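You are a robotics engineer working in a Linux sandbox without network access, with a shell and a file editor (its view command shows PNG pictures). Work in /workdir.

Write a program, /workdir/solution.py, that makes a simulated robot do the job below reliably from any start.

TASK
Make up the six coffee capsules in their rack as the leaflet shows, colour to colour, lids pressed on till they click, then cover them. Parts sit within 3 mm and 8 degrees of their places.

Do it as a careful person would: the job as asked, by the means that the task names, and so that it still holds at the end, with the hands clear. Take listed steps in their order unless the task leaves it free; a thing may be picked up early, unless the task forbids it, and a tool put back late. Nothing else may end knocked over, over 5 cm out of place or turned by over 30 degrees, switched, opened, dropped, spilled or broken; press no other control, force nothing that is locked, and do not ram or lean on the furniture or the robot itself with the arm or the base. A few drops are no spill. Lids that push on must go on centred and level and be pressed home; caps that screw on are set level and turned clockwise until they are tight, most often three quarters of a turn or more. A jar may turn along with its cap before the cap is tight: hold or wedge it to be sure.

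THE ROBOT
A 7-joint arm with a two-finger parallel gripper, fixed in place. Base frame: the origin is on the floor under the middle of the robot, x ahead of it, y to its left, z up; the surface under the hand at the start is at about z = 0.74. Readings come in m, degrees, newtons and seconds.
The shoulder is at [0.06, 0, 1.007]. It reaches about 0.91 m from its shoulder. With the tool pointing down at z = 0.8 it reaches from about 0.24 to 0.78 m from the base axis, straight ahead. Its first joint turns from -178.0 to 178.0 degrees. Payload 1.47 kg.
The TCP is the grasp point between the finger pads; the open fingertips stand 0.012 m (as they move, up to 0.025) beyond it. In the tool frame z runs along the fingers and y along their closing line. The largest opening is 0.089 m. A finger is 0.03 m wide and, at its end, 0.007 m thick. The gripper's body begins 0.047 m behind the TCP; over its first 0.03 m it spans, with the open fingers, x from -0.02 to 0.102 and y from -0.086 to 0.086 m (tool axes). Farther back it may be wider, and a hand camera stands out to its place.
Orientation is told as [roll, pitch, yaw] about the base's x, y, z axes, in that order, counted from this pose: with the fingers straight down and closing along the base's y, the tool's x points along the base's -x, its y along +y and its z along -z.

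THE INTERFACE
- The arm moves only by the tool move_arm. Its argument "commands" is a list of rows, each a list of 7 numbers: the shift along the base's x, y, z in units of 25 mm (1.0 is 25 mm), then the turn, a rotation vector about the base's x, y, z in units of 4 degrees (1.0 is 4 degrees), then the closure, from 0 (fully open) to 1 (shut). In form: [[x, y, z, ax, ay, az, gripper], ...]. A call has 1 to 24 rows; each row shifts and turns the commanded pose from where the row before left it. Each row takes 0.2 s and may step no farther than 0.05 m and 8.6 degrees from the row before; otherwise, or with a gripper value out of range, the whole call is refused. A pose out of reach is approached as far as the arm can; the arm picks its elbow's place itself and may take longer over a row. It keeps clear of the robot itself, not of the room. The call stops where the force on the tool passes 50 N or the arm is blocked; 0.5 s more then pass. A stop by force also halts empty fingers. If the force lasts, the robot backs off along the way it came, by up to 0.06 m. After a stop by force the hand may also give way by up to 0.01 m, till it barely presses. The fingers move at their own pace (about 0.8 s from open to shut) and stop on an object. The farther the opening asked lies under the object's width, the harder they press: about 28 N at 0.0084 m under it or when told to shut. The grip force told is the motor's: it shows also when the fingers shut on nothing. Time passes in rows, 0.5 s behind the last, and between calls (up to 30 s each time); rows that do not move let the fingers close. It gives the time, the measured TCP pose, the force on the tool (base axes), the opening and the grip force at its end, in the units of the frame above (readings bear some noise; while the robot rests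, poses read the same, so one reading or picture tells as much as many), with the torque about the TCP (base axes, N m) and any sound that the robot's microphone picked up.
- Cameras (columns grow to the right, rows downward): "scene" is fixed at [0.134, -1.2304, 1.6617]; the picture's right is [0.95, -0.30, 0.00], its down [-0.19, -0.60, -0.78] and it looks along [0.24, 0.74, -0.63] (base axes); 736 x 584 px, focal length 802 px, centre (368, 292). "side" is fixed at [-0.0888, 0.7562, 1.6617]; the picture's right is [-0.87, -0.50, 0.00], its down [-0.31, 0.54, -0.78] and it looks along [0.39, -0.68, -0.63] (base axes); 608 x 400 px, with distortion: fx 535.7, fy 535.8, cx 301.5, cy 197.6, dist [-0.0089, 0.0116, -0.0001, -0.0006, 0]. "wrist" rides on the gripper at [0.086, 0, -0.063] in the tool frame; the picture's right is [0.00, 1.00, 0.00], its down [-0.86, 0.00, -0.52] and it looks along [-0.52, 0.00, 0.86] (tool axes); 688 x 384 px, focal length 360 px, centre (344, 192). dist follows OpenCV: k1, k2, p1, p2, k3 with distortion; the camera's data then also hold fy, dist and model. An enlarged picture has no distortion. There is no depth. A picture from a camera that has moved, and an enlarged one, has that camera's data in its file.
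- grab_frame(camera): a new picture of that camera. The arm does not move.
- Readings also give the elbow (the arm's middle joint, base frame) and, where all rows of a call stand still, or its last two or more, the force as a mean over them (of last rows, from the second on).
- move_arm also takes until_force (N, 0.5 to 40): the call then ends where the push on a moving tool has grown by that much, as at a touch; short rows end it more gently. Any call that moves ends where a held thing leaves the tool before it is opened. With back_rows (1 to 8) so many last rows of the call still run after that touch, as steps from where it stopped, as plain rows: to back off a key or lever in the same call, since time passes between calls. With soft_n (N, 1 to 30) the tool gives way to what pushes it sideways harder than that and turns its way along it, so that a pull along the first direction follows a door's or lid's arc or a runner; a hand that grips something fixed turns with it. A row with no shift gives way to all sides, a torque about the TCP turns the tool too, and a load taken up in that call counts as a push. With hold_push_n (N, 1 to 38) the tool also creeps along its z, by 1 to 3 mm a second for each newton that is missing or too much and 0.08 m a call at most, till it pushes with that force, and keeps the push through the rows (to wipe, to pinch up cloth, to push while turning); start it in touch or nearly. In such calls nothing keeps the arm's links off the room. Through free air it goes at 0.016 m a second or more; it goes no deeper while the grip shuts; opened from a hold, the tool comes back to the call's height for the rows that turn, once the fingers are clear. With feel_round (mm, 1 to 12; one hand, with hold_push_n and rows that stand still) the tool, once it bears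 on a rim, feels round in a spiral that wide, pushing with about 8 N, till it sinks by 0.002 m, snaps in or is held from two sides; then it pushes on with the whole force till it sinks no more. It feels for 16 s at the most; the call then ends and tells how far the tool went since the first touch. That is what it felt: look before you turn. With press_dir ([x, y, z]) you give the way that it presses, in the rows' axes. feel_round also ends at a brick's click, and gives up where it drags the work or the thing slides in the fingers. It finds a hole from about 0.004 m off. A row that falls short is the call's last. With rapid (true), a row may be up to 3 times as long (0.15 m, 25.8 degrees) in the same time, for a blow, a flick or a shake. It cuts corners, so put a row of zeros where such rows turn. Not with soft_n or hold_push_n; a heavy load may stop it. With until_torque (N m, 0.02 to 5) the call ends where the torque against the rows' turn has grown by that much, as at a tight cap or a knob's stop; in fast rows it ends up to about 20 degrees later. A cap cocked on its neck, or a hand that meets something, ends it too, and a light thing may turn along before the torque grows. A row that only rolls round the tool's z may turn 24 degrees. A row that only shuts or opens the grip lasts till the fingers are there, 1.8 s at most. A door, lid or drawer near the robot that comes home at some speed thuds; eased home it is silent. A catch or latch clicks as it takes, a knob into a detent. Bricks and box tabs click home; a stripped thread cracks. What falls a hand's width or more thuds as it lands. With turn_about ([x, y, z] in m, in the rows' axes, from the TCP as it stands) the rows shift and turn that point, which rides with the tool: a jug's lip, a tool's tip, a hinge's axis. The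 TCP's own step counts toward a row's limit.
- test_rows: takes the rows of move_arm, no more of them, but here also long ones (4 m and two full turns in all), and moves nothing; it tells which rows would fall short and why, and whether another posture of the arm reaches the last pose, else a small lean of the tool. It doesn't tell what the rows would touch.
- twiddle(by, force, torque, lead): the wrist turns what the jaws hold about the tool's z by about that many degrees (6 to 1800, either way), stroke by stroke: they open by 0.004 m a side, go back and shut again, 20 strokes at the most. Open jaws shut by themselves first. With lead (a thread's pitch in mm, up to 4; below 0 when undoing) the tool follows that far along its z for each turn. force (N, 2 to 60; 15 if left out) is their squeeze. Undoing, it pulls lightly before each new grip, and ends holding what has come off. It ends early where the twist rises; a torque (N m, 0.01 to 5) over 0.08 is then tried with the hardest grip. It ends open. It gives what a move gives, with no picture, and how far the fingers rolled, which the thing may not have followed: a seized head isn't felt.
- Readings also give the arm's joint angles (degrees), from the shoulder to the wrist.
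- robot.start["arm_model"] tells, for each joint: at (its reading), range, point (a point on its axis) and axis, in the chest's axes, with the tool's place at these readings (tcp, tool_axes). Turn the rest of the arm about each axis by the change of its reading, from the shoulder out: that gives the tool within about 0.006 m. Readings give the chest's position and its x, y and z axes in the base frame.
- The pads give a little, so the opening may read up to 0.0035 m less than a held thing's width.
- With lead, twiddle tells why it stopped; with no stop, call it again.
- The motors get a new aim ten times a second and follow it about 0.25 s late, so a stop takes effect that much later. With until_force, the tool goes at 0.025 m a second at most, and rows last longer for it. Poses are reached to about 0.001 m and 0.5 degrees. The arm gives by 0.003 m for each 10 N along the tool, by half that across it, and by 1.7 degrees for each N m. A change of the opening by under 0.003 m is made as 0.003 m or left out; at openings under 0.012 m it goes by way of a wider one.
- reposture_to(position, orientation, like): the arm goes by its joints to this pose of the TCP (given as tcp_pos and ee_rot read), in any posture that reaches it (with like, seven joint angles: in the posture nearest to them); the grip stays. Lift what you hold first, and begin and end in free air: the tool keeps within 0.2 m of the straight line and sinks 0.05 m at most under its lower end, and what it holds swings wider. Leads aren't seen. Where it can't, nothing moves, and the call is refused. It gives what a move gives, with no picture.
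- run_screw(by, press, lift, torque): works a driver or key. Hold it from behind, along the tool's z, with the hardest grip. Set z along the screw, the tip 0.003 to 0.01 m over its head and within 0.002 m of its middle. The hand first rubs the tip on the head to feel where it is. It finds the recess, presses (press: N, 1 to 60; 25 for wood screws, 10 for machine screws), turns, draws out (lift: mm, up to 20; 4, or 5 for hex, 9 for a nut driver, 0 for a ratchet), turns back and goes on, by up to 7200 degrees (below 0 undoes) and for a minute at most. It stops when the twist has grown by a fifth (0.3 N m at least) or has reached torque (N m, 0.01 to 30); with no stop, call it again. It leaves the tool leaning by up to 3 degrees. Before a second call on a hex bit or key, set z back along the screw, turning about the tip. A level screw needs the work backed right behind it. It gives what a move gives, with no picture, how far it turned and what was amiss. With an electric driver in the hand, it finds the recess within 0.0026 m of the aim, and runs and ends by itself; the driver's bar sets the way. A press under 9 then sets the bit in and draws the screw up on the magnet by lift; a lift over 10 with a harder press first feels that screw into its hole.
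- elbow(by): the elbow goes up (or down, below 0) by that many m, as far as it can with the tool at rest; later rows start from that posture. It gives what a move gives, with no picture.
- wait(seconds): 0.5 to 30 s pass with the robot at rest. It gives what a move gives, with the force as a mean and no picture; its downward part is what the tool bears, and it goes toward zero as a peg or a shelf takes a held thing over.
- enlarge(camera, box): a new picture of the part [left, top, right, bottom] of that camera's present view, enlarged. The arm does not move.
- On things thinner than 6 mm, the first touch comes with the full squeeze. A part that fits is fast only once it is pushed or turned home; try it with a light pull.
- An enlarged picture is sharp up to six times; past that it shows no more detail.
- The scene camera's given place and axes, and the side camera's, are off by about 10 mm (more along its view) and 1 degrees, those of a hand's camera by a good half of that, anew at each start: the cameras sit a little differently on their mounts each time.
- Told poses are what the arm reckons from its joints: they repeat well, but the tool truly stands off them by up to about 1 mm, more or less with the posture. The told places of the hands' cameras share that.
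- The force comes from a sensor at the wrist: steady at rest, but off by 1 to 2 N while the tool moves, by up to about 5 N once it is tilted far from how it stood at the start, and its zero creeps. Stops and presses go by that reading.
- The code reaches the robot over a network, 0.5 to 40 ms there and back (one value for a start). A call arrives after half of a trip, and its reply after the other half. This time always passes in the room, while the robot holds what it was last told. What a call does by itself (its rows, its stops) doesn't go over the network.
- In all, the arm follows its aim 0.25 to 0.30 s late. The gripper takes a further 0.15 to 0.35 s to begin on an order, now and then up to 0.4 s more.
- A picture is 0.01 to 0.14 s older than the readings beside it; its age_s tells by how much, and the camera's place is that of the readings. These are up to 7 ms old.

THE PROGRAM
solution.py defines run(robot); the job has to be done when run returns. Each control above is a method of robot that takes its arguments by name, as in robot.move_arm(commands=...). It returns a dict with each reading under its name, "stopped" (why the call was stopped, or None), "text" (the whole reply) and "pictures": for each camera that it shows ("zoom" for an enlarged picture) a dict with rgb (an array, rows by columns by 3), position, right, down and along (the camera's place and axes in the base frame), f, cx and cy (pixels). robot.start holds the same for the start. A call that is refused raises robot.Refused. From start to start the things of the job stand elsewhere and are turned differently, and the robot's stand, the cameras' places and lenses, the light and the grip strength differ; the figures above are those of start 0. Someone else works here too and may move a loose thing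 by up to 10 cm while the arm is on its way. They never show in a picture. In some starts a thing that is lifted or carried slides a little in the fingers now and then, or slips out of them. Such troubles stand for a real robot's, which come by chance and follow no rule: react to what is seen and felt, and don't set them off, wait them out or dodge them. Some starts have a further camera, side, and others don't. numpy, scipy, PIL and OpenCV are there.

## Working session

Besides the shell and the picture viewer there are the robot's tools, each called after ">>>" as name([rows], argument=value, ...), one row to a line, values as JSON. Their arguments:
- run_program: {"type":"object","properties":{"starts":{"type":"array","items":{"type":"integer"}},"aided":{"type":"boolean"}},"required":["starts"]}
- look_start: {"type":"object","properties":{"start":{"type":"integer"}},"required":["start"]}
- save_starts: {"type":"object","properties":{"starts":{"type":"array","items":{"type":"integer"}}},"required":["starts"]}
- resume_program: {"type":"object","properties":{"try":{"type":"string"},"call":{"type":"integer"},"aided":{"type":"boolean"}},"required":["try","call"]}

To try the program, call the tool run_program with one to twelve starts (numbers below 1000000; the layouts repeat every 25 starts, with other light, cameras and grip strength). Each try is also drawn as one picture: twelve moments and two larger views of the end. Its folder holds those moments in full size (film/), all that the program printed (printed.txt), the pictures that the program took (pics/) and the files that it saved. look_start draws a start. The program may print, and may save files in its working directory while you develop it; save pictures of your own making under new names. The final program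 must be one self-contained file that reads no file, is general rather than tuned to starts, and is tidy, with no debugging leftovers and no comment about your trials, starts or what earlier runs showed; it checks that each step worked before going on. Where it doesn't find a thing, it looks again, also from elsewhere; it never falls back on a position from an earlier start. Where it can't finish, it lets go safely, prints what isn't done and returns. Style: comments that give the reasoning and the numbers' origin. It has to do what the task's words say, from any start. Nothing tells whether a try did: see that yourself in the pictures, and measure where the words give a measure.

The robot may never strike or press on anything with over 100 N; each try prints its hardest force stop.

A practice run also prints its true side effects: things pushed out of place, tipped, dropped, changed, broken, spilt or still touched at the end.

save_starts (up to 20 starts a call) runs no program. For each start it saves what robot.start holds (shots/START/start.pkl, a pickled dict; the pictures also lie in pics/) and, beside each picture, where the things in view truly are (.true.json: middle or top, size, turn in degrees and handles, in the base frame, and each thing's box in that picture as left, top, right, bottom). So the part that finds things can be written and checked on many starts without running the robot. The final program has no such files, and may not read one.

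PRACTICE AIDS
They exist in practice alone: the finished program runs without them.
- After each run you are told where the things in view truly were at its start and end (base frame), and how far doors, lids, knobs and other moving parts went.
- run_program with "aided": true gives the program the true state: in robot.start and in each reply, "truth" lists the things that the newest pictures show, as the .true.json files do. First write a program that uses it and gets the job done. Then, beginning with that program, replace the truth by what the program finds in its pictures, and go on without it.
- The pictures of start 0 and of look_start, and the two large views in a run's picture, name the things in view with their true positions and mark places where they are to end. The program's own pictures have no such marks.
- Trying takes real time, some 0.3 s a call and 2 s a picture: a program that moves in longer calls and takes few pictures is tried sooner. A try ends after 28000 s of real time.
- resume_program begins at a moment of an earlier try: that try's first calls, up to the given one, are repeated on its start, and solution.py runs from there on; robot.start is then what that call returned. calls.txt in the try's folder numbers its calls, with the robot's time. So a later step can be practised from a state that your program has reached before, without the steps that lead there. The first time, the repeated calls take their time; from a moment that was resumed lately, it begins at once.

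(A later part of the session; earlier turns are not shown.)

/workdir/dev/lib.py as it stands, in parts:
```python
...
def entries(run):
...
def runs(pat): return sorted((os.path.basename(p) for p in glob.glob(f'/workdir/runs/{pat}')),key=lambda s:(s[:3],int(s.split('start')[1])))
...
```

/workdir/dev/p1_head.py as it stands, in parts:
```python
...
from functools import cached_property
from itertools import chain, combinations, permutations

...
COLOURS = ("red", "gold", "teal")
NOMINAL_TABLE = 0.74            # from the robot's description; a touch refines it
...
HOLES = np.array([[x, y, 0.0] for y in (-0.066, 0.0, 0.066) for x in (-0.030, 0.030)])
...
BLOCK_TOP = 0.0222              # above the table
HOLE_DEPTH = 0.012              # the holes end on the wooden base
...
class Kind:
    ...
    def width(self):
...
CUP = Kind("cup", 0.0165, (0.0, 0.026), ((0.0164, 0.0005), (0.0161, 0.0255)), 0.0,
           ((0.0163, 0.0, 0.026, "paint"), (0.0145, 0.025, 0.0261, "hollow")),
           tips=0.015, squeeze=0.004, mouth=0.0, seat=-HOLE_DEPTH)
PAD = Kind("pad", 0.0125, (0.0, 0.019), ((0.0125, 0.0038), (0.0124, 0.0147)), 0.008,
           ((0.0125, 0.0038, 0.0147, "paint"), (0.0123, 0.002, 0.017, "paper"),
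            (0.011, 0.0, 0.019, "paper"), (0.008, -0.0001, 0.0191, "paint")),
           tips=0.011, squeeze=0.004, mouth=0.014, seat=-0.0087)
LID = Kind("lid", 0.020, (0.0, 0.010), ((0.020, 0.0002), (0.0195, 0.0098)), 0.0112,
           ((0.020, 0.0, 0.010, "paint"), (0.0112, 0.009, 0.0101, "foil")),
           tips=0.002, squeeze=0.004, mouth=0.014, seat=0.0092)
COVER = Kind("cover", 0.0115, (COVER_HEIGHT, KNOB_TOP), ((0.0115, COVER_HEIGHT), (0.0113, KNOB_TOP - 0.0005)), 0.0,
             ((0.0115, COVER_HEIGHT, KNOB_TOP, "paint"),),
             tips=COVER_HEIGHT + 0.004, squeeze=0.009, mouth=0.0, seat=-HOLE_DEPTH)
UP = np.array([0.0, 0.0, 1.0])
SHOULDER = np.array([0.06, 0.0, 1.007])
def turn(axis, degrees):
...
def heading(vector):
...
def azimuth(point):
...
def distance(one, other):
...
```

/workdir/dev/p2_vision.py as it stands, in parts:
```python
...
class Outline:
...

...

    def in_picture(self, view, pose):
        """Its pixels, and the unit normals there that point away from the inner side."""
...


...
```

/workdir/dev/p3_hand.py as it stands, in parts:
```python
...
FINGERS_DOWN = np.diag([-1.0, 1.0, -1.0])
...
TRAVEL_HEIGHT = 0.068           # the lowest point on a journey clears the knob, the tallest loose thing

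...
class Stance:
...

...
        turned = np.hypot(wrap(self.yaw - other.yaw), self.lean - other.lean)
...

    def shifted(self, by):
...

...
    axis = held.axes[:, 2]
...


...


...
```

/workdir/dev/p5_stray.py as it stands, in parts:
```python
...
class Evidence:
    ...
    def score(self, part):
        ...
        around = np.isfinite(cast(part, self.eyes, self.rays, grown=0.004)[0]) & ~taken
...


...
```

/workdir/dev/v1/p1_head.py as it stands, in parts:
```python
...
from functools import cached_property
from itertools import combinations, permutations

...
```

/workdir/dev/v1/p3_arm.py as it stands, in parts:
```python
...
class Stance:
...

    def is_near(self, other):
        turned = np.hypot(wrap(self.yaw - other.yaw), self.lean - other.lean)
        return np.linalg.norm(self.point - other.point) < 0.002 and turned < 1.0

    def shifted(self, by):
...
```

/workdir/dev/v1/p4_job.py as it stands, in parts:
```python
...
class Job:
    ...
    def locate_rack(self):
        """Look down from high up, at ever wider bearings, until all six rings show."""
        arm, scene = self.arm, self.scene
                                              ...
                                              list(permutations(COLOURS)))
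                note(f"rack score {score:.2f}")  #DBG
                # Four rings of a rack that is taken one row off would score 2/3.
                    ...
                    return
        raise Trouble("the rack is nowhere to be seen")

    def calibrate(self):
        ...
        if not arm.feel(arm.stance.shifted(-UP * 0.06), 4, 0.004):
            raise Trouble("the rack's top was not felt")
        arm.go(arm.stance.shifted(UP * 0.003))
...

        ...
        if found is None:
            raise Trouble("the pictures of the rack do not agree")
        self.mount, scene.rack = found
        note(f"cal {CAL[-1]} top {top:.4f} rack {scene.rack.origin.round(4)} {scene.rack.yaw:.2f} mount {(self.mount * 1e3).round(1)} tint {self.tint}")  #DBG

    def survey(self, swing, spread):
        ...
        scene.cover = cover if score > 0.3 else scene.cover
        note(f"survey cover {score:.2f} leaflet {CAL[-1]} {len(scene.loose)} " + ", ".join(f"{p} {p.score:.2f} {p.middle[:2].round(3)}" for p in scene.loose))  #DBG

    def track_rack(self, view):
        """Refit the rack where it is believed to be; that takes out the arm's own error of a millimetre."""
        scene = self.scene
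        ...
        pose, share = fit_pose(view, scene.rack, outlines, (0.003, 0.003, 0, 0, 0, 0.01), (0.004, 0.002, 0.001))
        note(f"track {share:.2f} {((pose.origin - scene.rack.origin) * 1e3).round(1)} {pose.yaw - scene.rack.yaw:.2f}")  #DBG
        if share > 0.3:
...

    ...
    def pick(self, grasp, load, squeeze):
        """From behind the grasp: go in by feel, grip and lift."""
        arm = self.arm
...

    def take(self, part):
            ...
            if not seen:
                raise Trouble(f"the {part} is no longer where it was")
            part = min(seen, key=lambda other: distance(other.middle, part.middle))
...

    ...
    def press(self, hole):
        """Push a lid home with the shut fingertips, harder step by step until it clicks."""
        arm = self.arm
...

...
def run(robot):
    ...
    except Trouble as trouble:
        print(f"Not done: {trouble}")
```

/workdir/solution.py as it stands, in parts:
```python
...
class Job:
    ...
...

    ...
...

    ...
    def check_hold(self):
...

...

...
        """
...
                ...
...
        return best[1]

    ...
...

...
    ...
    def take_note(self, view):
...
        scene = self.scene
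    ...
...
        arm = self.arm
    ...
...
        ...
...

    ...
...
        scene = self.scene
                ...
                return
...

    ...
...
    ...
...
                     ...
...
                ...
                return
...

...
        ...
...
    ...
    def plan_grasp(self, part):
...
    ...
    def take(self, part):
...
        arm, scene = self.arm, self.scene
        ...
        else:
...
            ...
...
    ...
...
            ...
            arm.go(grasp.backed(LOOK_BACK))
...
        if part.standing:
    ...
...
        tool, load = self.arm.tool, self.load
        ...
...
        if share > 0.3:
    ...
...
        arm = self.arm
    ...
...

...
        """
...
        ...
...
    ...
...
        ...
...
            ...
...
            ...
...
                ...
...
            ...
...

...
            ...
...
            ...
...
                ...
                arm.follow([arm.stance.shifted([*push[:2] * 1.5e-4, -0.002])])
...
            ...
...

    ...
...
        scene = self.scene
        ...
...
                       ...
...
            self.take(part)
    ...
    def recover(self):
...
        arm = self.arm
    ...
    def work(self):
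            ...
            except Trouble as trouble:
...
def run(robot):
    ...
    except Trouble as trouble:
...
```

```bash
            moves = np.vstack([sign * np.diag([1, 1, 1, 1 / kind.radius, 1 / kind.radius, 0])[:5] for sign in (1, -1)])
            while True:
                gain, moved = max(((evidence.gain(placed(moved)), moved) for moved in map(centre.nudged, moves * stride)),
                                  key=lambda trial: trial[0])
                if gain <= best:
                    break
                best, centre = gain, moved
        return best, centre

    tilts = [(0, 0), (180, 0)] + [(tilt, way) for tilt in (45, 90, 135) for way in range(0, 360, 60)]
    rough = [climb(Pose(middle, turn("z", way) @ turn("y", tilt)), [0.003]) for tilt, way in tilts]
    rough.sort(key=lambda found: -found[0])
    _, centre = max((climb(centre, [0.002, 0.001, 0.0005]) for _, centre in rough[:4]), key=lambda found: found[0])

    # A pad is the same at both ends; a cup's outline is. The knob is too small to show the cover's tilt.
    if (kind is PAD and centre.tilt > 90) or (kind is CUP and mouth_shows(views, placed(centre).pose) < 0):
        centre = Pose(centre.origin, centre.axes @ turn("x", 180))
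    part = placed(Pose.level(*centre.origin) if kind is COVER else centre)
    part.score = evidence.score(part)
    return part
E
cat > build.py <<'E'
import sys, re, glob
final = 'final' in sys.argv
text = ''.join(open(n).read().rstrip('\n') + '\n\n\n' for n in sorted(glob.glob('/workdir/dev/p[0-9]_*.py')))
if final:
    text = ''.join(l for l in text.splitlines(True) if not l.rstrip().endswith('#DBG'))
    text = re.sub(r'\n{4,}', '\n\n\n', text)
else:
    text += open('/workdir/dev/dbg.py').read()
    for extra in sys.argv[1:]:
        text += '\n\n' + open('/workdir/dev/' + extra).read()
open('/workdir/solution.py', 'w').write(text.rstrip('\n') + '\n')
compile(text, 'solution.py', 'exec')
print(len(text.splitlines()), 'lines')
E
python3 - <<'E'
s=open('/workdir/dev/lib.py').read()
s=s.replace("exec(''.join(open(_d+n+'.py').read()+'\\n' for n in ('p1_head','p2_vision','p3_arm','p4_job')))","exec(''.join(open(n).read()+'\\n' for n in sorted(glob.glob(_d+'p[0-6]_*.py'))))")
s=s.replace("e['mount'],e['tint'])","e['mount'],e['tint'],e['tool'].out([0.015,0,finger_reach(e['gap'])]))")
s+='''
KINDS=dict(cup=CUP,pad=PAD,lid=LID,cover=COVER)
def sort_of(name):
    w=name.split(); return KINDS[w[-1]],('wood' if w[-1]=='cover' else w[0])
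def scene_of(e):
    sc=Scene(e['rack'],e['rows']); sc.table=e['table']
    for k,p in enumerate(sc.places):
        if 'filled' in e: p.filled=e['filled'][k]
        elif p.kind is not COVER: p.filled=p.kind.name in e['stacks'][int(distance(HOLES,p.spot).argmin())]
    sc.loose=[Part(KINDS[k],c,Pose(*p),s,st) for k,c,p,s,st in e.get('loose',[])]
    if e.get('leaflet'): sc.leaflet=Pose(*e['leaflet'])
    return sc
'''
open('/workdir/dev/lib.py','w').write(s)
E
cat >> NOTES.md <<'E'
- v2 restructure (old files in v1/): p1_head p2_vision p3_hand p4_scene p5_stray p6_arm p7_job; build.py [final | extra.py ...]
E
cat > t_stray.py <<'E'
exec(open('/workdir/dev/lib.py').read())
for run in runs(sys.argv[1]):
    A=entries(run); E=[e for e in A if e['tag'].startswith('stray')]
    for k in range(0,len(E)-2,3):
        ts=[t for t in (E[k+2]['truth'] or []) if t['name'].split()[::2]==E[k]['name'].split()]
        if not ts: continue
        t=min(ts,key=lambda t:distance(np.array(t['centre']),E[k]['tool'].origin)); c=np.array(t['centre'])
        if distance(c,E[k]['tool'].origin)>.05: continue
        V=[view(e) for e in E[k:k+3]]; sc=scene_of(E[k])
        sc.loose=[Part(*sort_of(u['name']),Pose.level(*u['centre'][:2],u['foot_top_z'][0])) for u in E[k+2]['truth'] if u is not t and u.get('tilt',0)<5]
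        t0=time.time(); p=find_stray(V,sc,sort_of(t['name']),c+[.01,-.008,0]); dt=time.time()-t0
        p1=find_stray(V[1:2],sc,sort_of(t['name']),c+[.01,-.008,0])
        print(run[4:],t['name'],'tilt',t.get('tilt',0),'->',round(p.pose.tilt),'err',((p.middle-c)*1e3).round(1),'score %.2f'%p.score,'one view %.2f'%p1.score,
              'mouth %.2f'%mouth_shows(V,p.pose) if p.kind is CUP else '','%.1fs'%dt)
E
python3 t_stray.py '014*'
```

```text
start0 red coffee pad tilt 90 -> 90 err [ 1.4 -0.5 -1. ] score 0.57 one view 0.52  1.4s
start0 red capsule lid tilt 35 -> 34 err [ 0.5  0.  -0.9] score 0.93 one view 0.49  1.7s
start0 red capsule cup tilt 90 -> 90 err [ 0.6 -0.4 -1.2] score 0.90 one view 0.95 mouth 0.07 1.0s
start0 gold coffee pad tilt 90 -> 88 err [ 1.7 -0.3 -0.5] score 0.64 one view 0.49  1.2s
start1 red coffee pad tilt 180 -> 0 err [ 0.5 -0.   0.1] score 0.39 one view 0.21  1.2s
start7 red coffee pad tilt 0 -> 2 err [ 0.5  1.  -1.4] score 0.64 one view 0.36  1.4s
start7 red capsule lid tilt 0 -> 3 err [ 0.5  0.3 -0.8] score 0.85 one view 0.74  1.5s
start7 gold capsule cup tilt 0 -> 2 err [ 0.  -0.3 -0.3] score 0.92 one view 0.89 mouth 0.85 0.9s
start7 teal coffee pad tilt 90 -> 89 err [ 0.8  0.1 -0.5] score 0.45 one view 0.36  0.9s
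start7 gold capsule lid tilt 34 -> 35 err [-0.   0.7  0.6] score 0.88 one view 0.94  1.5s
start7 teal coffee pad tilt 180 -> 3 err [ 0.2 -0.3 -0.6] score 0.36 one view 0.36  1.2s
start8 teal capsule cup tilt 0 -> 5 err [ 0.  -1.  -0.8] score 0.83 one view 0.79 mouth 1.02 1.0s
start8 teal coffee pad tilt 180 -> 1 err [ 0.4 -0.1 -1.2] score 0.31 one view 0.29  1.0s
start8 gold coffee pad tilt 30 -> 30 err [ 0.4 -0.6 -0.2] score 0.47 one view 0.20  1.1s
start8 red capsule cup tilt 0 -> 1 err [-0.1 -0.3 -0.3] score 0.87 one view 0.88 mouth 1.05 0.9s
```

```bash
cd /workdir/dev; python3 - <<'E'
s=open('p5_stray.py').read()
s=s.replace('''        surplus = (self.seen * (1 - self.expected))[around, SHADES.index(part.colour)].sum()
        telling = (change[:, :4] > 0).any(1).sum()
        return (self.gain(part) - surplus) / max(telling, 100)
''','''        surplus = (self.seen * (1 - self.expected))[around] @ allowing(part.colour)
        telling = change.clip(0) @ allowing(part.colour, "pale")
        return min((self.gain(part) - surplus.sum()) / max(telling.sum(), 100), 1.0)
''')
open('p5_stray.py','w').write(s)
E
cat > p6_arm.py <<'E'
# ---------------------------------------------------------------------------
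# The arm
# ---------------------------------------------------------------------------

class Arm:
    """Moves by stances, and keeps track of the pose last commanded."""

    def __init__(self, robot):
        self.robot = robot
        self.reading = robot.start
        self.aim = self.tool
        self.opening = WIDEST
        self.heard_click = False

    @property
    def tool(self):
        angles = Rotation.from_euler("xyz", self.reading["ee_rot"], degrees=True)
        return Pose(np.array(self.reading["tcp_pos"], float), angles.as_matrix() @ FINGERS_DOWN)

    @property
    def stance(self):
        return Stance.of(self.aim)

    @property
    def gap(self):
        return self.reading["finger_gap"]

    @property
    def force(self):
        return np.array(self.reading["wrist_force"], float)

    def call(self, control, **arguments):
        try:
            reply = getattr(self.robot, control)(**arguments)
        except self.robot.Refused as refusal:
            raise Trouble(f"{control} was refused ({refusal})") from None
        note_call(control, reply, arguments)  #DBG
        sounds = [line for line in reply["text"].splitlines() if line.startswith("heard")]
        self.heard_click |= any("snap" in sound or "click" in sound for sound in sounds)
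        return reply

    def picture(self):
        return self.call("grab_frame", camera="wrist")["pictures"]["wrist"]

    def follow(self, stances, **options):
        """Run one row for each stance. Tells whether all of them ran."""
        closure = float(np.clip(1 - self.opening / WIDEST, 0, 1))
        for first in range(0, len(stances), 24):
            rows, aim = [], self.aim
            for stance in stances[first:first + 24]:
                twist = Rotation.from_matrix(stance.pose.axes @ aim.axes.T).as_rotvec(degrees=True)
                rows.append([*np.round([*(stance.point - aim.origin) / 0.025, *twist / 4], 5).tolist(), closure])
                aim = stance.pose
            self.reading = self.call("move_arm", commands=rows, **options)
            self.aim = self.tool if self.reading["stopped"] else aim
            if self.reading["stopped"]:
                return False
        return True

    def go(self, *goals, stride=0.04):
        """Through free air."""
        if not self.follow([step for here, there in zip((self.stance, *goals), goals)
                            for step in here.way_to(there, stride)]):
            raise Trouble(f"the arm stopped on its way ({self.reading['stopped']})")
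        # Poses are reached to about 1 mm. More is what a push has left in the commanded pose.
        miss = self.tool.origin - self.aim.origin
        self.aim = replace(self.aim, origin=self.aim.origin + miss * (0.25 if np.linalg.norm(miss) < 0.0015 else 1.0))
        if np.linalg.norm(miss) > 0.008:
            self.aim = self.tool
            raise Trouble("the arm fell short")

    def feel(self, goal, force, stride):
        """Toward a stance until something pushes back that hard. Tells whether it did."""
        return not self.follow(self.stance.way_to(goal, stride), until_force=force)

    def ease_down(self, force):
        """Bear down for 2.4 s while giving way sideways, so that a chamfer can guide the load."""
        self.follow([self.stance] * 12, hold_push_n=force, soft_n=1, press_dir=[0, 0, -1])
        self.aim = self.tool

    def grip(self, opening):
        self.opening = opening
        self.follow([self.stance])

    def unwind(self, stance):
        """Go there by the joints, ending with the elbow upright over the shoulder."""
        bearing, _, _, swing, _ = stance.polar
        angles = Rotation.from_matrix(stance.pose.axes @ FINGERS_DOWN).as_euler("xyz", degrees=True)
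        self.reading = self.call("reposture_to", position=stance.point.tolist(), orientation=angles.tolist(),
                                 like=[bearing, -5, 0, 100, 0, 75, 180 - swing])
        self.aim = self.tool
E
cat > p7_job.py <<'E'
# ---------------------------------------------------------------------------
# The job
# ---------------------------------------------------------------------------

SURVEY_HEIGHT = 0.38            # above the table; the leaflet is 0.27 tall
LOOK_BACK = 0.08                # from so far behind a grasp, the thing shows clear of the fingers
SWINGS = range(40, 321, 10)
LEANS = range(-30, 61, 10)      # beyond these the camera or the wrist comes down on the table
SETBACKS = 10                   # so many troubles in a row end the job


class Job:
    def __init__(self, robot):
        self.arm = Arm(robot)
        self.scene = None
        self.mount, self.tint = np.zeros(6), BEIGE
        self.load = None        # the part in the hand, with its pose in the tool frame
        self.last_seen = None   # where a part was when it last went out of sight
        self.setbacks = 0

    # -- Moving and looking ----------------------------------------------------

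    def shape(self):
        """Points on the hand and its load, in the tool frame."""
        if self.load is None:
            return hand_points(self.arm.opening)
        return np.vstack([hand_points(self.load.kind.width), self.load.pose.out(self.load.hull)])

    def travel(self, goal):
        for corner in self.scene.route(self.arm.stance, goal, self.shape()):
            self.arm.go(corner, stride=0.03 if self.load else 0.045)
            self.check_hold()

    def carry(self, goal):
        """Travel with a load, by the way on which a slip does least harm if that way is clear."""
        if self.load.kind is not COVER:
            track = self.scene.track(self.arm.stance, goal, self.load)
            note(f"track {len(track)} room {self.scene.room(track, self.shape()):.3f}")  #DBG
            if self.scene.room(track, self.shape()) > 0.005:
                self.arm.go(*track)
                self.check_hold()
                return
        self.travel(goal)

    def is_holding(self):
        # Empty fingers shut by 4 mm at least; full ones read within 1 mm of the part's width.
        return self.load is not None and abs(self.arm.gap - self.load.kind.width) < 0.0025

    def check_hold(self):
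        if self.load and not self.is_holding():
            raise Trouble(f"the {self.load} has left the fingers")

    def choose(self, options, opening, besides=None, approach=True):
        """Of the options (cost, stance), the cheapest once tight room and a turned wrist are paid for; or None.

        With approach, the way in along the fingers and the way out upward have to be free too.
        """
        shape, best = hand_points(opening), (np.inf, None)
        # After a setback, a little chance makes the next attempt differ from the last.
        chance = np.random.default_rng(self.setbacks).random(len(options)) * 2 * max(self.setbacks - 1, 0)
        costs = [cost + abs(stance.polar[3] - 180) / 100 for cost, stance in options] + chance
        for index in np.argsort(costs):
            stance = options[index][1]
            if costs[index] >= best[0]:
                break
            if not stance.reachable or stance.pose.out(shape)[:, 2].min() < self.scene.table:
                continue
            way = [*(stance.backed(LOOK_BACK * share) for share in (0.15, 0.3, 0.6, 1.0)),
                   stance.shifted(UP * TRAVEL_HEIGHT)] if approach else []
            room = self.scene.room([stance, *way], shape, besides)
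            cost = costs[index] + 1500 * max(0.011 - room, 0)
            if room > 0.0005 and cost < best[0]:
                best = (cost, stance)
                self.room = room  #DBG
        note(f"   stance {best[1] and best[1].polar.round(3).tolist()} cost {best[0]:.1f} room {getattr(self, 'room', 0):.3f}")  #DBG
        return best[1]

    def look(self):
        fingertip = self.arm.tool.out([0.015, 0, finger_reach(self.arm.gap)])
        view = View(self.arm.picture(), self.mount, self.tint, fingertip)
        note_view(self)  #DBG
        return view

    def looks_at(self, point, away, swings):
        """Pictures of a point from that far off, from as near each of the swings as there is room for."""
        # The middle of the picture's clear part is 22 degrees back from the camera at (0.086, 0, -0.063).
        target = np.array([0.086 - 0.4 * (away + 0.063), 0.0, away])
        stances = [Stance(point, azimuth(point) + swing, lean) for swing in SWINGS[::2] for lean in (0, 15, 30, 45)]
        stances = [stance.shifted(-stance.pose.axes @ target) for stance in stances]
        for swing in swings:
            options = [(abs(stance.polar[3] - swing) / 10 + stance.lean / 10, stance) for stance in stances]
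            stance = self.choose(options, self.arm.opening, approach=False)
            if stance:
                self.travel(stance)
                yield self.look()

    def sweep(self, swing):
        """Pictures of the whole table, from high up."""
        bearing, radius = Stance(self.scene.rack.origin, 0).polar[:2]
        # The camera looks sideways, about 10 degrees of bearing ahead of the hand.
        bearings = np.clip(bearing + np.arange(-54, 55, 18) + (-6 if swing < 180 else 16), -130, 130)
        if self.arm.stance.polar[0] > bearings.mean():
            bearings = bearings[::-1]
        for each in bearings:
            self.travel(Stance.from_polar(each, np.clip(radius, 0.42, 0.55), self.scene.table + SURVEY_HEIGHT, swing))
            yield self.look()

    def take_note(self, view):
        """Bring the scene up to date with a picture. Gives the standing parts in it."""
        scene = self.scene
        seen = find_parts(view, scene.table, lambda point: scene.is_open_table(point) and view.shows(point, 0.016))
        cover = find_cover(view, scene.table)
        if cover and scene.is_open_table(cover.middle) and view.shows(cover.middle, COVER.radius):
            seen.append(cover)
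        for part in seen:
            # The steeper the view, the surer one kind is told from another.
            part.score -= 0.5 * max(distance(part.middle, view.camera.origin) - 0.1, 0)
        scene.update(view, seen)
        return seen

    # -- Getting to know the table ---------------------------------------------

    def locate_rack(self):
        """Look down from high up, at ever wider bearings, until all six rings show."""
        arm = self.arm
        bearing, height = arm.stance.polar[0], NOMINAL_TABLE + SURVEY_HEIGHT
        arm.go(arm.stance.shifted(UP * (height - arm.stance.point[2])))
        arm.unwind(Stance.from_polar(bearing, 0.45, height, 90))
        for swing, offsets in ((90, (0, -25, -50, 25, 50, -75)), (270, (-40, -15, 10, 35, 60, 85))):
            for offset in offsets:
                arm.go(Stance.from_polar(np.clip(bearing + offset, -120, 120), 0.45, height, swing))
                picture = arm.picture()
                view = View(picture, self.mount, table_tint(picture))
                score, rack, rows = find_rack(view, NOMINAL_TABLE + BLOCK_TOP, list(permutations(COLOURS)))
                note(f"rack score {score:.2f}")  #DBG
                # Four rings of a rack that is taken one row off would score 2/3.
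                if score > 0.75:
                    return Scene(rack, rows)
        raise Trouble("the rack is nowhere to be seen")

    def feel_rack(self, scene):
        """The height of the rack's top, by a touch of the shut fingers."""
        arm = self.arm
        # Between four holes the top is flat; the camera stays on the side away from the leaflet.
        bearing, radius = Stance(scene.rack.out([0, 0.033, 0]), 0).polar[:2]
        arm.opening = 0.0
        arm.go(Stance.from_polar(bearing, radius, arm.stance.point[2], 90))
        arm.go(Stance.from_polar(bearing, radius, NOMINAL_TABLE + BLOCK_TOP + finger_reach(0) + 0.025, 90))
        # Rigid on rigid: 10 mm a second to find it, then half of that to measure.
        if not arm.feel(arm.stance.shifted(-UP * 0.048), 3, 0.002):
            raise Trouble("the rack's top was not felt")
        arm.go(arm.stance.shifted(UP * 0.003))
        arm.feel(arm.stance.shifted(-UP * 0.006), 3, 0.001)
        top = arm.tool.origin[2] - finger_reach(0)
        arm.go(arm.stance.shifted(UP * 0.1))
        return top

    def survey(self):
        """Find the rack, calibrate the camera on it, and note everything else."""
        arm, scene = self.arm, self.locate_rack()
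        top = self.feel_rack(scene)
        arm.opening = WIDEST
        bearing, radius = Stance(scene.rack.origin, 0).polar[:2]
        pictures = []
        # Turning the hand shows the camera's offset; shifting it shows its turn about the tool.
        for swing, height, aside in ((90, 0.14, 0.05), (70, 0.18, -0.05), (130, 0.2, 0.0), (180, 0.15, 0.06),
                                     (180, 0.17, -0.06), (230, 0.2, 0.0), (270, 0.14, 0.05), (290, 0.18, -0.05)):
            stance = Stance.from_polar(bearing, min(radius, 0.62) - 0.01, top + height, swing)
            arm.go(stance.shifted(stance.pose.axes[:, 1] * aside))
            pictures.append(arm.picture())
        self.tint = np.median([table_tint(picture) for picture in pictures], axis=0)
        found = calibrate(pictures, self.tint, top, scene.rows)
        if found is None:
            raise Trouble("the pictures of the rack do not agree")
        self.mount, scene.rack = found
        scene.table = top - BLOCK_TOP
        note(f"cal {CAL[-1]} top {top:.4f} rack {scene.rack.origin.round(4)} {scene.rack.yaw:.2f} mount {(self.mount * 1e3).round(1)} tint {self.tint}")  #DBG

        self.scene, views = scene, []
        for swing in (90, 270):
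            views += self.sweep(swing)
            scene.leaflet = find_leaflet(views, scene.table, scene.rack.origin)
            if scene.leaflet:
                break
        for view in views:
            self.take_note(view)
        scene.mark_field()
        note(f"survey leaflet {CAL[-1]:.2f} {len(scene.loose)} " + ", ".join(f"{p} {p.score:.2f}" for p in scene.loose))  #DBG

    def track_rack(self, view):
        """Refit the rack where it is believed to be; that takes out the arm's own error of a millimetre."""
        scene = self.scene
        outlines = ring_outlines(scene.rows, bool(scene.placed))
        pose, share = fit_pose([view], scene.rack, outlines, (0.003, 0.003, 0, 0, 0, 0.01), (0.004, 0.002, 0.001))
        note(f"rack {share:.2f} {((pose.origin - scene.rack.origin) * 1e3).round(1)} {pose.yaw - scene.rack.yaw:.2f}")  #DBG
        if share > 0.3:
            scene.rack = pose
        return share > 0.3

    def check_rack(self):
        """See that the rack is still where it was, or else find it anew."""
        scene = self.scene
        for view in self.looks_at(scene.rack.origin, 0.22, (180, 90, 270)):
            if self.track_rack(view):
                return
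            score, rack, _ = find_rack(view, scene.table + BLOCK_TOP, [scene.rows], bool(scene.placed))
            if score > 0.6:
                scene.rack = rack
                return
        raise Trouble("the rack is no longer to be seen")

    # -- Finding a part again --------------------------------------------------

    def examine(self, sort, point):
        """Look closely from three sides for such a part, however it lies. Gives it, or None."""
        views = list(self.looks_at(point, 0.11, (90, 180, 270) if self.arm.stance.polar[3] < 180 else (270, 180, 90)))
        part = find_stray(views, self.scene, sort, point) if views else None
        note_stray(self, part, views)  #DBG
        if part is None or part.score < 0.45:
            return None
        self.scene.admit(part)
        return part

    def search(self, sort):
        """Look for a missing part: where one was last seen, then from higher up, then all over the table."""
        scene, near, examined = self.scene, self.last_seen, []
        self.last_seen = None
        nearby = [] if near is None else [self.looks_at(near, 0.17, [180]), self.looks_at(near, 0.27, [90, 270])]
        for view in chain(*nearby, self.sweep(270), self.sweep(90)):
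            self.take_note(view)
            if not scene.lacks(sort):
                return
            # A part lies about 2 cm above the table, on average over what it may have fallen on.
            level = scene.table + 0.02 + sort[0].body[0]
            spots = [view.on_plane(centre, level)
                     for centre in patches(view, unexplained(view, scene, sort[1]), level, 4e-5, 3e-3)]
            hints = [find_stray([view], scene, sort, spot) for spot in spots
                     if scene.is_in_front(spot) and scene.within_field(spot) > -0.2
                     and all(distance(spot, other) > 0.02 for other in examined)]
            note("hints " + ", ".join(f"{h.score:.2f} {(scene.rack.into(h.middle) * 1e3).round()}" for h in hints))  #DBG
            for hint in sorted(hints, key=lambda hint: -hint.score)[:2]:
                if hint.score > 0.3 and scene.lacks(sort):
                    examined.append(hint.middle)
                    self.examine(sort, hint.middle)
            if not scene.lacks(sort):
                return
        raise Trouble(f"a {Part(*sort, None)} is nowhere to be seen")

    def confirm(self, part):
        """Look at a standing part from close by. Gives it as it is now."""
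        scene, view = self.scene, self.look()
        alike = [other for other in self.take_note(view) if other.sort == part.sort and other in scene.loose]
        found = min(alike, key=lambda other: distance(other.middle, part.middle), default=None)
        note(f"saw {found} {found and (round(found.score, 2), found.middle.round(4))} mouth {found and round(mouth_shows([view], found.pose), 2)}")  #DBG
        if found and found.score > 0.7 and (found.kind is not CUP or mouth_shows([view], found.pose) > 0):
            return found
        doubted = found or part
        scene.loose = [other for other in scene.loose if other is not doubted]
        self.last_seen = doubted.middle
        found = None if doubted.is_gone_from(view) else self.examine(part.sort, doubted.middle)
        if found not in scene.loose:
            raise Trouble(f"the {part} is no longer where it was")
        return found

    # -- Picking up ------------------------------------------------------------

    def plan_grasp(self, part):
        """The best stance and opening to take a part with; None if the hand finds no room."""
        yaws = azimuth(part.middle) + np.array(SWINGS)
        if part.standing:
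            # Out of reach or room it is taken with a lean, and then has to be put down and taken again: the 10.
            options = [(abs(aside) * 500, pinch(part, yaw, 0, aside)) for yaw in yaws for aside in (0, -0.006, 0.006)]
            options += [(10 + lean / 5, pinch(part, yaw, lean, 0)) for yaw in yaws for lean in range(12, 61, 8)]
        else:
            # The fingers close on its flanks, across its axis. It is righted by what is left of the leans.
            if 12 < part.pose.tilt < 168:
                yaws = heading(part.pose.axes[:, 2]) + np.array([-6, 0, 6, 174, 180, 186])
            stances = [(overlap, aside, clasp(part, yaw, lean, aside, overlap)) for yaw in yaws for lean in LEANS[:-1]
                       for aside in (0, -0.006, 0.006) for overlap in (0.011, 0.008, 0.005)]
            options = [(max(tilt_left(part.kind, stance.pose.inverse() @ part.pose) - 30, 0) / 2 + abs(stance.lean) / 10
                        + abs(aside) * 500 + (0.011 - overlap) * 2000, stance) for overlap, aside, stance in stances]
        for opening in part.kind.width + np.array([0.012, 0.006]):
            stance = self.choose(options, opening, part)
            if stance:
                return stance, opening
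        return None

    def take(self, part):
        """Pick a part up; or, if it is hemmed in, one of its neighbours."""
        arm, scene = self.arm, self.scene
        neighbours = sorted(scene.loose, key=lambda other: distance(other.middle, part.middle))
        for each in [other for other in neighbours if other.gaps(part.middle[None])[0] < 0.05]:
            plan = self.plan_grasp(each)
            if plan:
                break
        else:
            raise Trouble(f"the hand finds no room at the {part}")
        grasp, arm.opening = plan
        self.travel(grasp.backed(LOOK_BACK))
        if each.standing:
            each = self.confirm(each)
            plan = self.plan_grasp(each)
            if plan is None:
                raise Trouble(f"the hand finds no room at the {each}")
            grasp, arm.opening = plan
            if not arm.stance.is_near(grasp.backed(LOOK_BACK), 0.012, 20):
                self.travel(grasp.backed(LOOK_BACK))
        self.pick(each, grasp)

    def pick(self, part, grasp):
        """From behind the grasp: go in by feel, grip and lift."""
        arm, opening = self.arm, self.arm.opening
        self.scene.loose.remove(part)
        self.last_seen = part.middle
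        arm.go(grasp.backed(0.035))
        arm.feel(grasp, 4, 0.005)
        if np.linalg.norm(arm.tool.origin - grasp.point) < 0.004:
            arm.grip(part.kind.width - part.kind.squeeze)
            # The closing fingers centre the part between them.
            held = arm.tool.inverse() @ part.pose
            self.load = replace(part, pose=replace(held, origin=held.origin - held.out(part.kind.middle) * [0, 1, 0]))
        if not self.is_holding():
            self.load = None
            arm.grip(opening)
            arm.go(grasp.backed(LOOK_BACK))
            raise Trouble(f"the fingers missed the {part}")
        if part.standing:
            self.measure_load(self.look(), sideways=True)
        arm.go(grasp.shifted(UP * TRAVEL_HEIGHT), stride=0.02)
        self.check_hold()

    def measure_load(self, view, sideways):
        """Refit the held part. Until it is lifted it can only be off sideways; after that it slides downward."""
        tool, load = self.arm.tool, self.load
        before = tool @ load.pose
        frame = Pose(before.origin, turn("z", self.arm.stance.yaw))
        turned = frame.inverse() @ before

        def outlines(view, pose):
            return [(image, outline.moved(turned)) for image, outline in load.outlines(view, pose @ turned)]

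        slack = (0.003 * sideways, 0, 0.004 * (not sideways), 0, 0, 0.02 * (load.kind is COVER))
        pose, share = fit_pose([view], frame, outlines, slack, (0.004, 0.002, 0.001))
        note(f"load {share:.2f} shift {(frame.into(pose.origin) * 1e3).round(1)} yaw {pose.yaw - frame.yaw:.1f}")  #DBG
        if share > 0.3:
            load.pose = tool.inverse() @ pose @ turned

    # -- Putting down ----------------------------------------------------------

    def lower(self, stance, free):
        """Down to a stance by feel, slowly from the height free above it. Gives how far above it the hand stays."""
        arm = self.arm
        if not arm.feel(stance.shifted(UP * free), 4, 0.005):
            arm.feel(stance, 4, 0.0015)
        self.check_hold()
        return arm.tool.origin[2] - stance.point[2]

    def let_go(self):
        arm = self.arm
        self.last_seen = arm.tool.out(self.load.middle)
        width, self.load = self.load.kind.width, None
        arm.grip(width + 0.009)
        arm.go(arm.stance.backed(0.03), stride=0.015)
        arm.go(arm.stance.backed(LOOK_BACK - 0.03))

    def set_down(self):
        """Stand the load on a free spot within easy reach, as nearly upright as the hand can lean.

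        Tilted by less than some 45 degrees, a part falls on its foot when it is let go.
        """
        scene, load = self.scene, self.load
        hull, spots = load.pose.out(load.hull), scene.ground(0.03)
        radius = np.hypot(*load.hull[:, :2].T).max()
        # Clear of other things and of the field's border, where the arm is neither folded nor stretched.
        costs = (10 * ramp(scene.gaps(spots) - radius, 0.05, 0.01) + 10 * ramp(scene.within_field(spots), 0.06, 0.0)
                 + 40 * np.maximum(np.abs(distance(spots, SHOULDER) - 0.53) - 0.07, 0)
                 + 3 * distance(spots, self.arm.tool.origin))
        free = np.flatnonzero((scene.gaps(spots) > radius + 0.008) & (scene.within_field(spots) > 0))
        options = []
        for lean in {float(np.clip(righting_lean(load.kind, load.pose), LEANS[0], LEANS[-1])), *LEANS}:
            tilt = abs(righting_lean(load.kind, load.pose) - lean)
            for index in free[np.argsort(costs[free])[:20]]:
                for swing in (180, 150, 210, 120, 240):
                    stance = Stance(spots[index], azimuth(spots[index]) + swing, lean)
                    offset = [*(stance.pose.axes @ load.middle)[:2], (hull @ stance.pose.axes[2]).min()]
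                    options.append((costs[index] + tilt / 2, stance.shifted(-np.array(offset))))
        stance = self.choose(options, load.kind.width + 0.009)
        if stance is None:
            raise Trouble(f"there is no room to put the {load} down")
        self.carry(stance.shifted(UP * TRAVEL_HEIGHT))
        # A tilted cover meets the table early with one edge, and has to be eased level.
        if self.lower(stance.shifted(-UP * 0.005), 0.013) > 0.011:
            self.arm.ease_down(5)
        self.let_go()

    def insert(self, place):
        """Lower the load into its place by feel, let go once it is well in, and look that it is there."""
        arm, scene, load, kind = self.arm, self.scene, self.load, place.kind

        def entering(swing):
            mouth = scene.rack.out(place.spot + UP * kind.mouth)
            stance = upright(load, mouth, azimuth(mouth) + swing)
            askew = wrap(scene.rack.yaw - (stance.pose @ load.pose).yaw, 180) if kind is COVER else 0.0
            return upright(load, mouth, stance.yaw + askew)

        # It waits at the height at which it is carried.
        hover = UP * (TRAVEL_HEIGHT - BLOCK_TOP - kind.mouth)
        stance = self.choose([(0, entering(swing).shifted(hover)) for swing in SWINGS], kind.width + 0.009)
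        if stance is None:
            raise Trouble(f"the hand finds no room at the {load}'s place")
        swing = stance.polar[3]
        self.carry(stance)
        for _ in range(2):
            view = self.look()
            self.measure_load(view, sideways=False)
            # Through the cover the rings show too faintly.
            if kind is not COVER and not self.track_rack(view):
                raise Trouble("the rack is not where it was")
            stance = entering(swing)
            # Down to its seat, but not so far that the fingertips meet the rim of a hole or a cup.
            depth = kind.mouth - kind.seat
            if kind in (CUP, PAD):
                tips = stance.pose.out(hand_points(kind.width))[:, 2].min()
                depth = min(depth, tips - scene.rack.origin[2] - kind.mouth - 0.0005)
            home = stance.shifted(-UP * depth)
            if not arm.stance.is_near(stance.shifted(hover), 0.003, 1.0):
                arm.go(stance.shifted(hover))
            arm.heard_click = False
            short = self.lower(home, depth + 0.004)
            note(f"touch {load} short {short * 1e3:.1f} of {depth * 1e3:.1f}")  #DBG
            if short > 0.2 * depth:
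                arm.ease_down(5)
                self.check_hold()
                short = arm.tool.origin[2] - home.point[2]
                note(f"eased {load} short {short * 1e3:.1f} force {arm.force}")  #DBG
            if short < 0.35 * depth:
                self.let_go()
                self.check_place(place)
                return
            arm.go(stance.shifted(hover), stride=0.01)
        raise Trouble(f"the {load} does not go into its place")

    def check_place(self, place):
        """See that a part which has just been let go sits in its place."""
        scene, view = self.scene, self.look()
        part = scene.seated(place)
        if place.kind is COVER:
            # The block leaves it 2.5 mm of play each way, which across the corner is more than the task allows.
            found = find_cover(view, part.pose.origin[2])
            note(f"cover after {found and (found.score, scene.rack.into(found.middle).round(4), wrap(found.pose.yaw - scene.rack.yaw, 180))}")  #DBG
            place.filled = bool(found) and distance(found.middle, part.middle) < 0.0025
        else:
            score = Evidence([view], scene, part.middle).score(part)
            note(f"placed {part} {score:.2f}")  #DBG
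            place.filled = score > 0.45
        if not place.filled:
            raise Trouble(f"the {part} does not seem to sit in its place")
        self.take_note(view)

    def press(self, place):
        """Push a lid home with the shut fingertips, harder step by step until it clicks."""
        arm, scene = self.arm, self.scene
        top = scene.rack.out(place.spot + UP * (LID.seat + LID.body[1]))
        on_lid = Stance(top + UP * finger_reach(0), azimuth(top) + arm.stance.polar[3])
        if distance(arm.stance.point, top) > 0.01:
            self.travel(on_lid.backed(LOOK_BACK))
        arm.grip(0.0)
        arm.go(on_lid.shifted(UP * 0.008))
        rest = arm.force
        if arm.feel(on_lid.shifted(-UP * 0.006), 3, 0.002):
            first = arm.tool.origin[2]  #DBG
            # The arm gives about 1 mm for 2.2 N. Push fits take up to 35 N; the arm stops at 50 N.
            for _ in range(12):
                push = arm.force - rest
                if push[2] > 40 or (arm.heard_click and push[2] > 6):
                    break
                arm.follow([arm.stance.shifted([*push[:2] * 1.5e-4, -0.002])])
            note(f"press first {(first - on_lid.point[2]) * 1e3:.1f} last {(arm.tool.origin[2] - on_lid.point[2]) * 1e3:.1f} push {push.round(1)} {arm.heard_click}")  #DBG
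        place.clicked, arm.heard_click = arm.heard_click, False
        arm.go(on_lid.backed(0.015), stride=0.015)
        arm.go(on_lid.backed(0.05))
        if not place.clicked:
            # It is taken off again and put on anew.
            place.filled = False
            scene.loose.append(replace(scene.seated(place), standing=False))
            raise Trouble(f"the {place.colour} lid did not click")

    # -- The leaflet's steps ---------------------------------------------------

    def undone(self):
        return [place for place in self.scene.places if not place.filled or (place.kind is LID and not place.clicked)]

    def step(self):
        """Do the next thing that the table calls for."""
        scene = self.scene
        due = [place for place in self.undone() if place.kind is self.undone()[0].kind]
        unpressed = [place for place in due if place.filled]
        missing = [place.sort for place in due if scene.lacks(place.sort)]
        if unpressed:
            self.press(unpressed[0])
        elif missing:
            note(f"== search {Part(*missing[0], None)}")  #DBG
            self.search(missing[0])
        else:
            # What lies astray comes first, since it may be in the way; then the nearest.
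            part = min((part for place in due for part in scene.waiting(place.sort)),
                       key=lambda part: (part.standing, distance(part.middle, SHOULDER)))
            note(f"== take {part} {part.standing}")  #DBG
            self.take(part)
            # Leaning fingers would meet the rim of a hole or a cup; the cover's knob is far above it.
            straight = abs(self.arm.stance.lean) < 5 or part.kind is COVER
            if self.load.sort == part.sort and self.load.standing and straight:
                self.insert(scene.open_places(part.sort)[0])
            else:
                self.set_down()

    def recover(self):
        """After a trouble: get clear, empty the hand, and make sure of the rack."""
        arm = self.arm
        if self.load and not self.is_holding():
            self.last_seen = np.append(arm.tool.out(self.load.middle)[:2], self.scene.table + 0.02)
            self.load = None
        lowest = arm.tool.out(self.shape())[:, 2].min()
        if lowest < self.scene.table + TRAVEL_HEIGHT - 0.005:
            arm.go(arm.stance.shifted(UP * (self.scene.table + TRAVEL_HEIGHT - lowest)), stride=0.02)
        was_holding = self.load is not None
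        if was_holding:
            self.set_down()
        if self.setbacks % 3 == 0:
            # Troubles that keep coming may be those of a twisted arm.
            high = Stance.from_polar(arm.stance.polar[0], 0.45, self.scene.table + SURVEY_HEIGHT, 180)
            self.travel(high)
            arm.unwind(high)
        if was_holding and not self.scene.lacks((COVER, "wood")) or self.setbacks % 3 == 0:
            self.check_rack()

    def work(self):
        self.survey()
        least, upset, fruitless = len(self.undone()), False, 0
        while self.undone():
            try:
                if upset:
                    self.recover()
                    upset = False
                self.step()
            except Trouble as trouble:
                print(f"Setback: {trouble}.")
                note_trouble(self, trouble)  #DBG
                self.setbacks, upset = self.setbacks + 1, True
            fruitless += 1
            if len(self.undone()) < least:
                least, self.setbacks, fruitless = len(self.undone()), 0, 0
            if self.setbacks >= SETBACKS or fruitless > 3 * SETBACKS:
                return


def run(robot):
    job = Job(robot)
    try:
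        job.work()
    except Trouble as trouble:
        print(f"Stopped: {trouble}.")
    print("Not done: " + ", ".join(str(job.scene.seated(place)) for place in job.undone()) if job.undone() else "Done.")
E
python3 - <<'E'
import re
s=open('/workdir/dev/p3_hand.py').read()
a=s.index('def righting_lean(')
s=s[:a]+'''def righting_lean(kind, held):
    """The lean at which a part, held as it is, comes upright. A pad may stand on either end."""
    axis = held.axes[:, 2]
    lean = float(np.degrees(np.arctan2(axis[0], -axis[2])))
    # Of the ways round, the one nearest to the middle of the leans that the hand can take.
    middle = (LEANS[0] + LEANS[-1]) / 2
    return middle + wrap(lean - middle, 180 if kind is PAD else 360)


def tilt_left(kind, held):
    """How far from upright a part, held as it is, stays at the best lean."""
    lean = righting_lean(kind, held)
    return max(LEANS[0] - lean, lean - LEANS[-1], 0.0)


def upright(load, foot, yaw):
    """The stance in which a held part stands upright with its foot at that point."""
    stance = Stance(foot, yaw, righting_lean(load.kind, load.pose))
    return stance.shifted(-stance.pose.axes @ load.pose.origin)
'''
s=s.replace('''    def is_near(self, other):
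        turned = np.hypot(wrap(self.yaw - other.yaw), self.lean - other.lean)
        return np.linalg.norm(self.point - other.point) < 0.002 and turned < 1.0
''','''    def is_near(self, other, apart=0.002, degrees=1.0):
        turned = np.hypot(wrap(self.yaw - other.yaw), self.lean - other.lean)
        return np.linalg.norm(self.point - other.point) < apart and turned < degrees
''')
s=s.replace("TRAVEL_HEIGHT = 0.068 ","LEANS = range(-30, 61, 10)      # beyond these the camera or the wrist comes down on the table\nTRAVEL_HEIGHT = 0.068 ")
open('/workdir/dev/p3_hand.py','w').write(s)
s=open('/workdir/dev/p7_job.py').read()
s=s.replace("LEANS = range(-30, 61, 10)      # beyond these the camera or the wrist comes down on the table\n","")
open('/workdir/dev/p7_job.py','w').write(s)
s=open('/workdir/dev/p1_head.py').read()
s=s.replace("import combinations, permutations","import chain, combinations, permutations")
open('/workdir/dev/p1_head.py','w').write(s)
s=open('/workdir/dev/p2_vision.py').read()
s=s.replace('''    def in_picture(self, view, pose):''','''    def moved(self, pose):
        return Outline(pose.out(self.points), self.tangents @ pose.axes.T, pose.out(self.inner))

    def in_picture(self, view, pose):''')
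open('/workdir/dev/p2_vision.py','w').write(s)
E
cat > dbg.py <<'E'


# development logging
import pickle, sys
CALLS = [0]
TRUTH = [None]


def note(text):
    with open("dev.txt", "a") as file:
        print(f"[{CALLS[0]}] {text}", file=file)


def note_call(control, reading, arguments):
    CALLS[0] += 1
    if control == "grab_frame":
        TRUTH[0] = reading.get("truth")
        return
    extra = [line for line in reading["text"].splitlines() if not line.startswith(
        ("t:", "tcp", "ee_", "wrist", "ft_", "finger", "joint", "elbow", "chest", "mean", "stops so"))]
    options = {k: v for k, v in arguments.items() if k in ("until_force", "hold_push_n")}
    with open("calls_dev.txt", "a") as file:
        print(f"[{CALLS[0]}] t {reading['t']} rows {len(arguments.get('commands', []))} {options} p {reading['tcp_pos']} "
              f"rot {reading['ee_rot']} F {reading['wrist_force']} gap {reading['finger_gap']} {reading['finger_force']} q {reading['joint angles']} "
              f"{[e[:90] for e in extra]}", file=file)


def truths(part):
    return [t for t in TRUTH[0] or [] if t['name'].split()[-1] == part.kind.name and (part.kind is COVER or t['name'].startswith(part.colour))]


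def note_stray(job, part, views):
    if part is None:
        return note("stray none")
    t = min(truths(part), key=lambda t: np.linalg.norm(t['centre'] - part.middle), default=None)
    note(f"stray {part} {part.score:.2f} at {(job.scene.rack.into(part.middle) * 1e3).round()} tilt {part.pose.tilt:.0f} "
         f"mouth {mouth_shows(views, part.pose):.2f} truth {t and (((t['centre'] - part.middle) * 1e3).round(1), t.get('tilt'))}")


def note_trouble(job, trouble):
    note(f"TROUBLE {trouble} (tool in rack {(job.scene.rack.into(job.arm.tool.origin) * 1e3).round()})")


def note_view(job):
    plain = lambda pose: pose and (pose.origin, pose.axes)
    tag, tool = sys._getframe(2).f_code.co_name, job.arm.tool
    if job.load and TRUTH[0]:
        believed = tool.out(job.load.middle if job.load.kind is not COVER else job.load.pose.out(UP * 0.029))
        t = min(truths(job.load), key=lambda t: np.linalg.norm(t['centre'] - believed), default=None)
        if t and np.linalg.norm(t['centre'] - believed) < 0.03:
            note(f"   truth {tag}: off {((t['centre'] - believed) @ turn('z', job.arm.stance.yaw) * 1e3).round(1)} tilt {t.get('tilt')}")
    with open("views.pkl", "ab") as file:
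        pickle.dump(dict(call=CALLS[0], tag=tag, mount=job.mount, tint=job.tint, tool=plain(tool), gap=job.arm.gap,
                         table=job.scene.table, rack=plain(job.scene.rack), rows=job.scene.rows, leaflet=plain(job.scene.leaflet),
                         truth=TRUTH[0], name=str(job.load or ''), held=job.load and plain(job.load.pose),
                         filled=[p.filled for p in job.scene.places],
                         loose=[(p.kind.name, p.colour, plain(p.pose), p.score, p.standing) for p in job.scene.loose]), file)
E
python3 build.py
cat > t_place.py <<'E'
exec(open('/workdir/dev/lib.py').read())
R={}
for run in runs('01[02]*'):
    for e in entries(run):
        if not e['tag'].startswith('after'): continue
        _,k,h=e['tag'].split(); v=view(e); sc=scene_of(e)
        pl=[p for p in sc.places if p.kind.name==k and distance(p.spot,HOLES[int(h)])<1e-6][0]
        pl.filled=False; part=sc.seated(pl)
        R.setdefault((k,pl.colour,'yes'),[]).append(Evidence([v],sc,part.middle).score(part))
        for p in sc.places:
            if p.kind.name==k and not p.filled and p is not pl and v.shows(sc.seated(p).middle,.02):
                pl.filled=True; part=sc.seated(p)
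                R.setdefault((k,p.colour,'no'),[]).append(Evidence([v],sc,part.middle).score(part))
for k in sorted(R): print(k,len(R[k]),np.percentile(R[k],[0,10,50,90,100]).round(2))
E
python3 t_place.py
cat > t_cover.py <<'E'
exec(open('/workdir/dev/lib.py').read())
for run in runs('01[02]*'):
    for e in entries(run):
        if e['tag'] not in('cover','cover after') or not e['truth']: continue
        v=view(e); t=[t for t in e['truth'] if 'cover' in t['name']][0]
        c=find_cover(v,e['table']+(0 if e['tag']=='cover' else BLOCK_TOP-HOLE_DEPTH))
        print(run,e['tag'],c and ('%.2f'%c.score,((c.middle-t['centre'])@e['tool'].axes*1e3).round(1)[:2],round(wrap(c.pose.yaw+90-t['yaw'],180),1)))
E
python3 t_cover.py
```

```text
1817 lines
('cup', 'gold', 'no') 15 [-0.73 -0.73 -0.71 -0.6  -0.53]
('cup', 'gold', 'yes') 14 [0.73 0.75 0.78 0.8  0.81]
('cup', 'red', 'no') 14 [-0.83 -0.81 -0.69 -0.6  -0.59]
('cup', 'red', 'yes') 13 [0.8  0.8  0.82 0.84 0.84]
('cup', 'teal', 'no') 20 [-0.82 -0.78 -0.67 -0.64 -0.64]
('cup', 'teal', 'yes') 13 [0.77 0.79 0.82 0.85 0.85]
('lid', 'gold', 'no') 17 [-1.13 -1.01 -0.95 -0.88 -0.86]
('lid', 'gold', 'yes') 10 [0.54 0.54 0.68 0.74 0.82]
('lid', 'red', 'yes') 10 [0.7  0.7  0.79 0.87 0.89]
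('lid', 'teal', 'no') 9 [-1.07 -1.02 -0.92 -0.84 -0.82]
('lid', 'teal', 'yes') 10 [0.68 0.7  0.75 0.83 0.84]
('pad', 'gold', 'no') 8 [-1.01 -1.01 -1.   -1.   -1.  ]
('pad', 'gold', 'yes') 10 [0.5  0.59 0.66 0.69 0.73]
('pad', 'red', 'no') 14 [-1.01 -1.01 -1.01 -1.   -1.  ]
('pad', 'red', 'yes') 10 [0.45 0.53 0.63 0.71 0.72]
('pad', 'teal', 'no') 10 [-1.1  -1.03 -1.01 -1.   -1.  ]
('pad', 'teal', 'yes') 10 [0.65 0.66 0.75 0.88 0.89]
010_start2 cover ('1.00', array([ 9.5, -1.8]), -0.5)
010_start2 cover after ('1.00', array([ 9.7, -0.5]), 0.0)
012_start0 cover ('1.00', array([ 5.5, -0.7]), 0.3)
012_start0 cover after ('1.00', array([ 4.8, -0.9]), 0.2)
012_start1 cover ('1.00', array([-0.4,  0.1]), 0.5)
012_start1 cover after ('1.00', array([0.6, 1.2]), 0.1)
012_start4 cover ('1.00', array([8.2, 0.1]), 0.0)
012_start4 cover after ('1.00', array([8.8, 0.4]), 0.2)
012_start5 cover ('1.00', array([ 0.6, -0.1]), -0.2)
```

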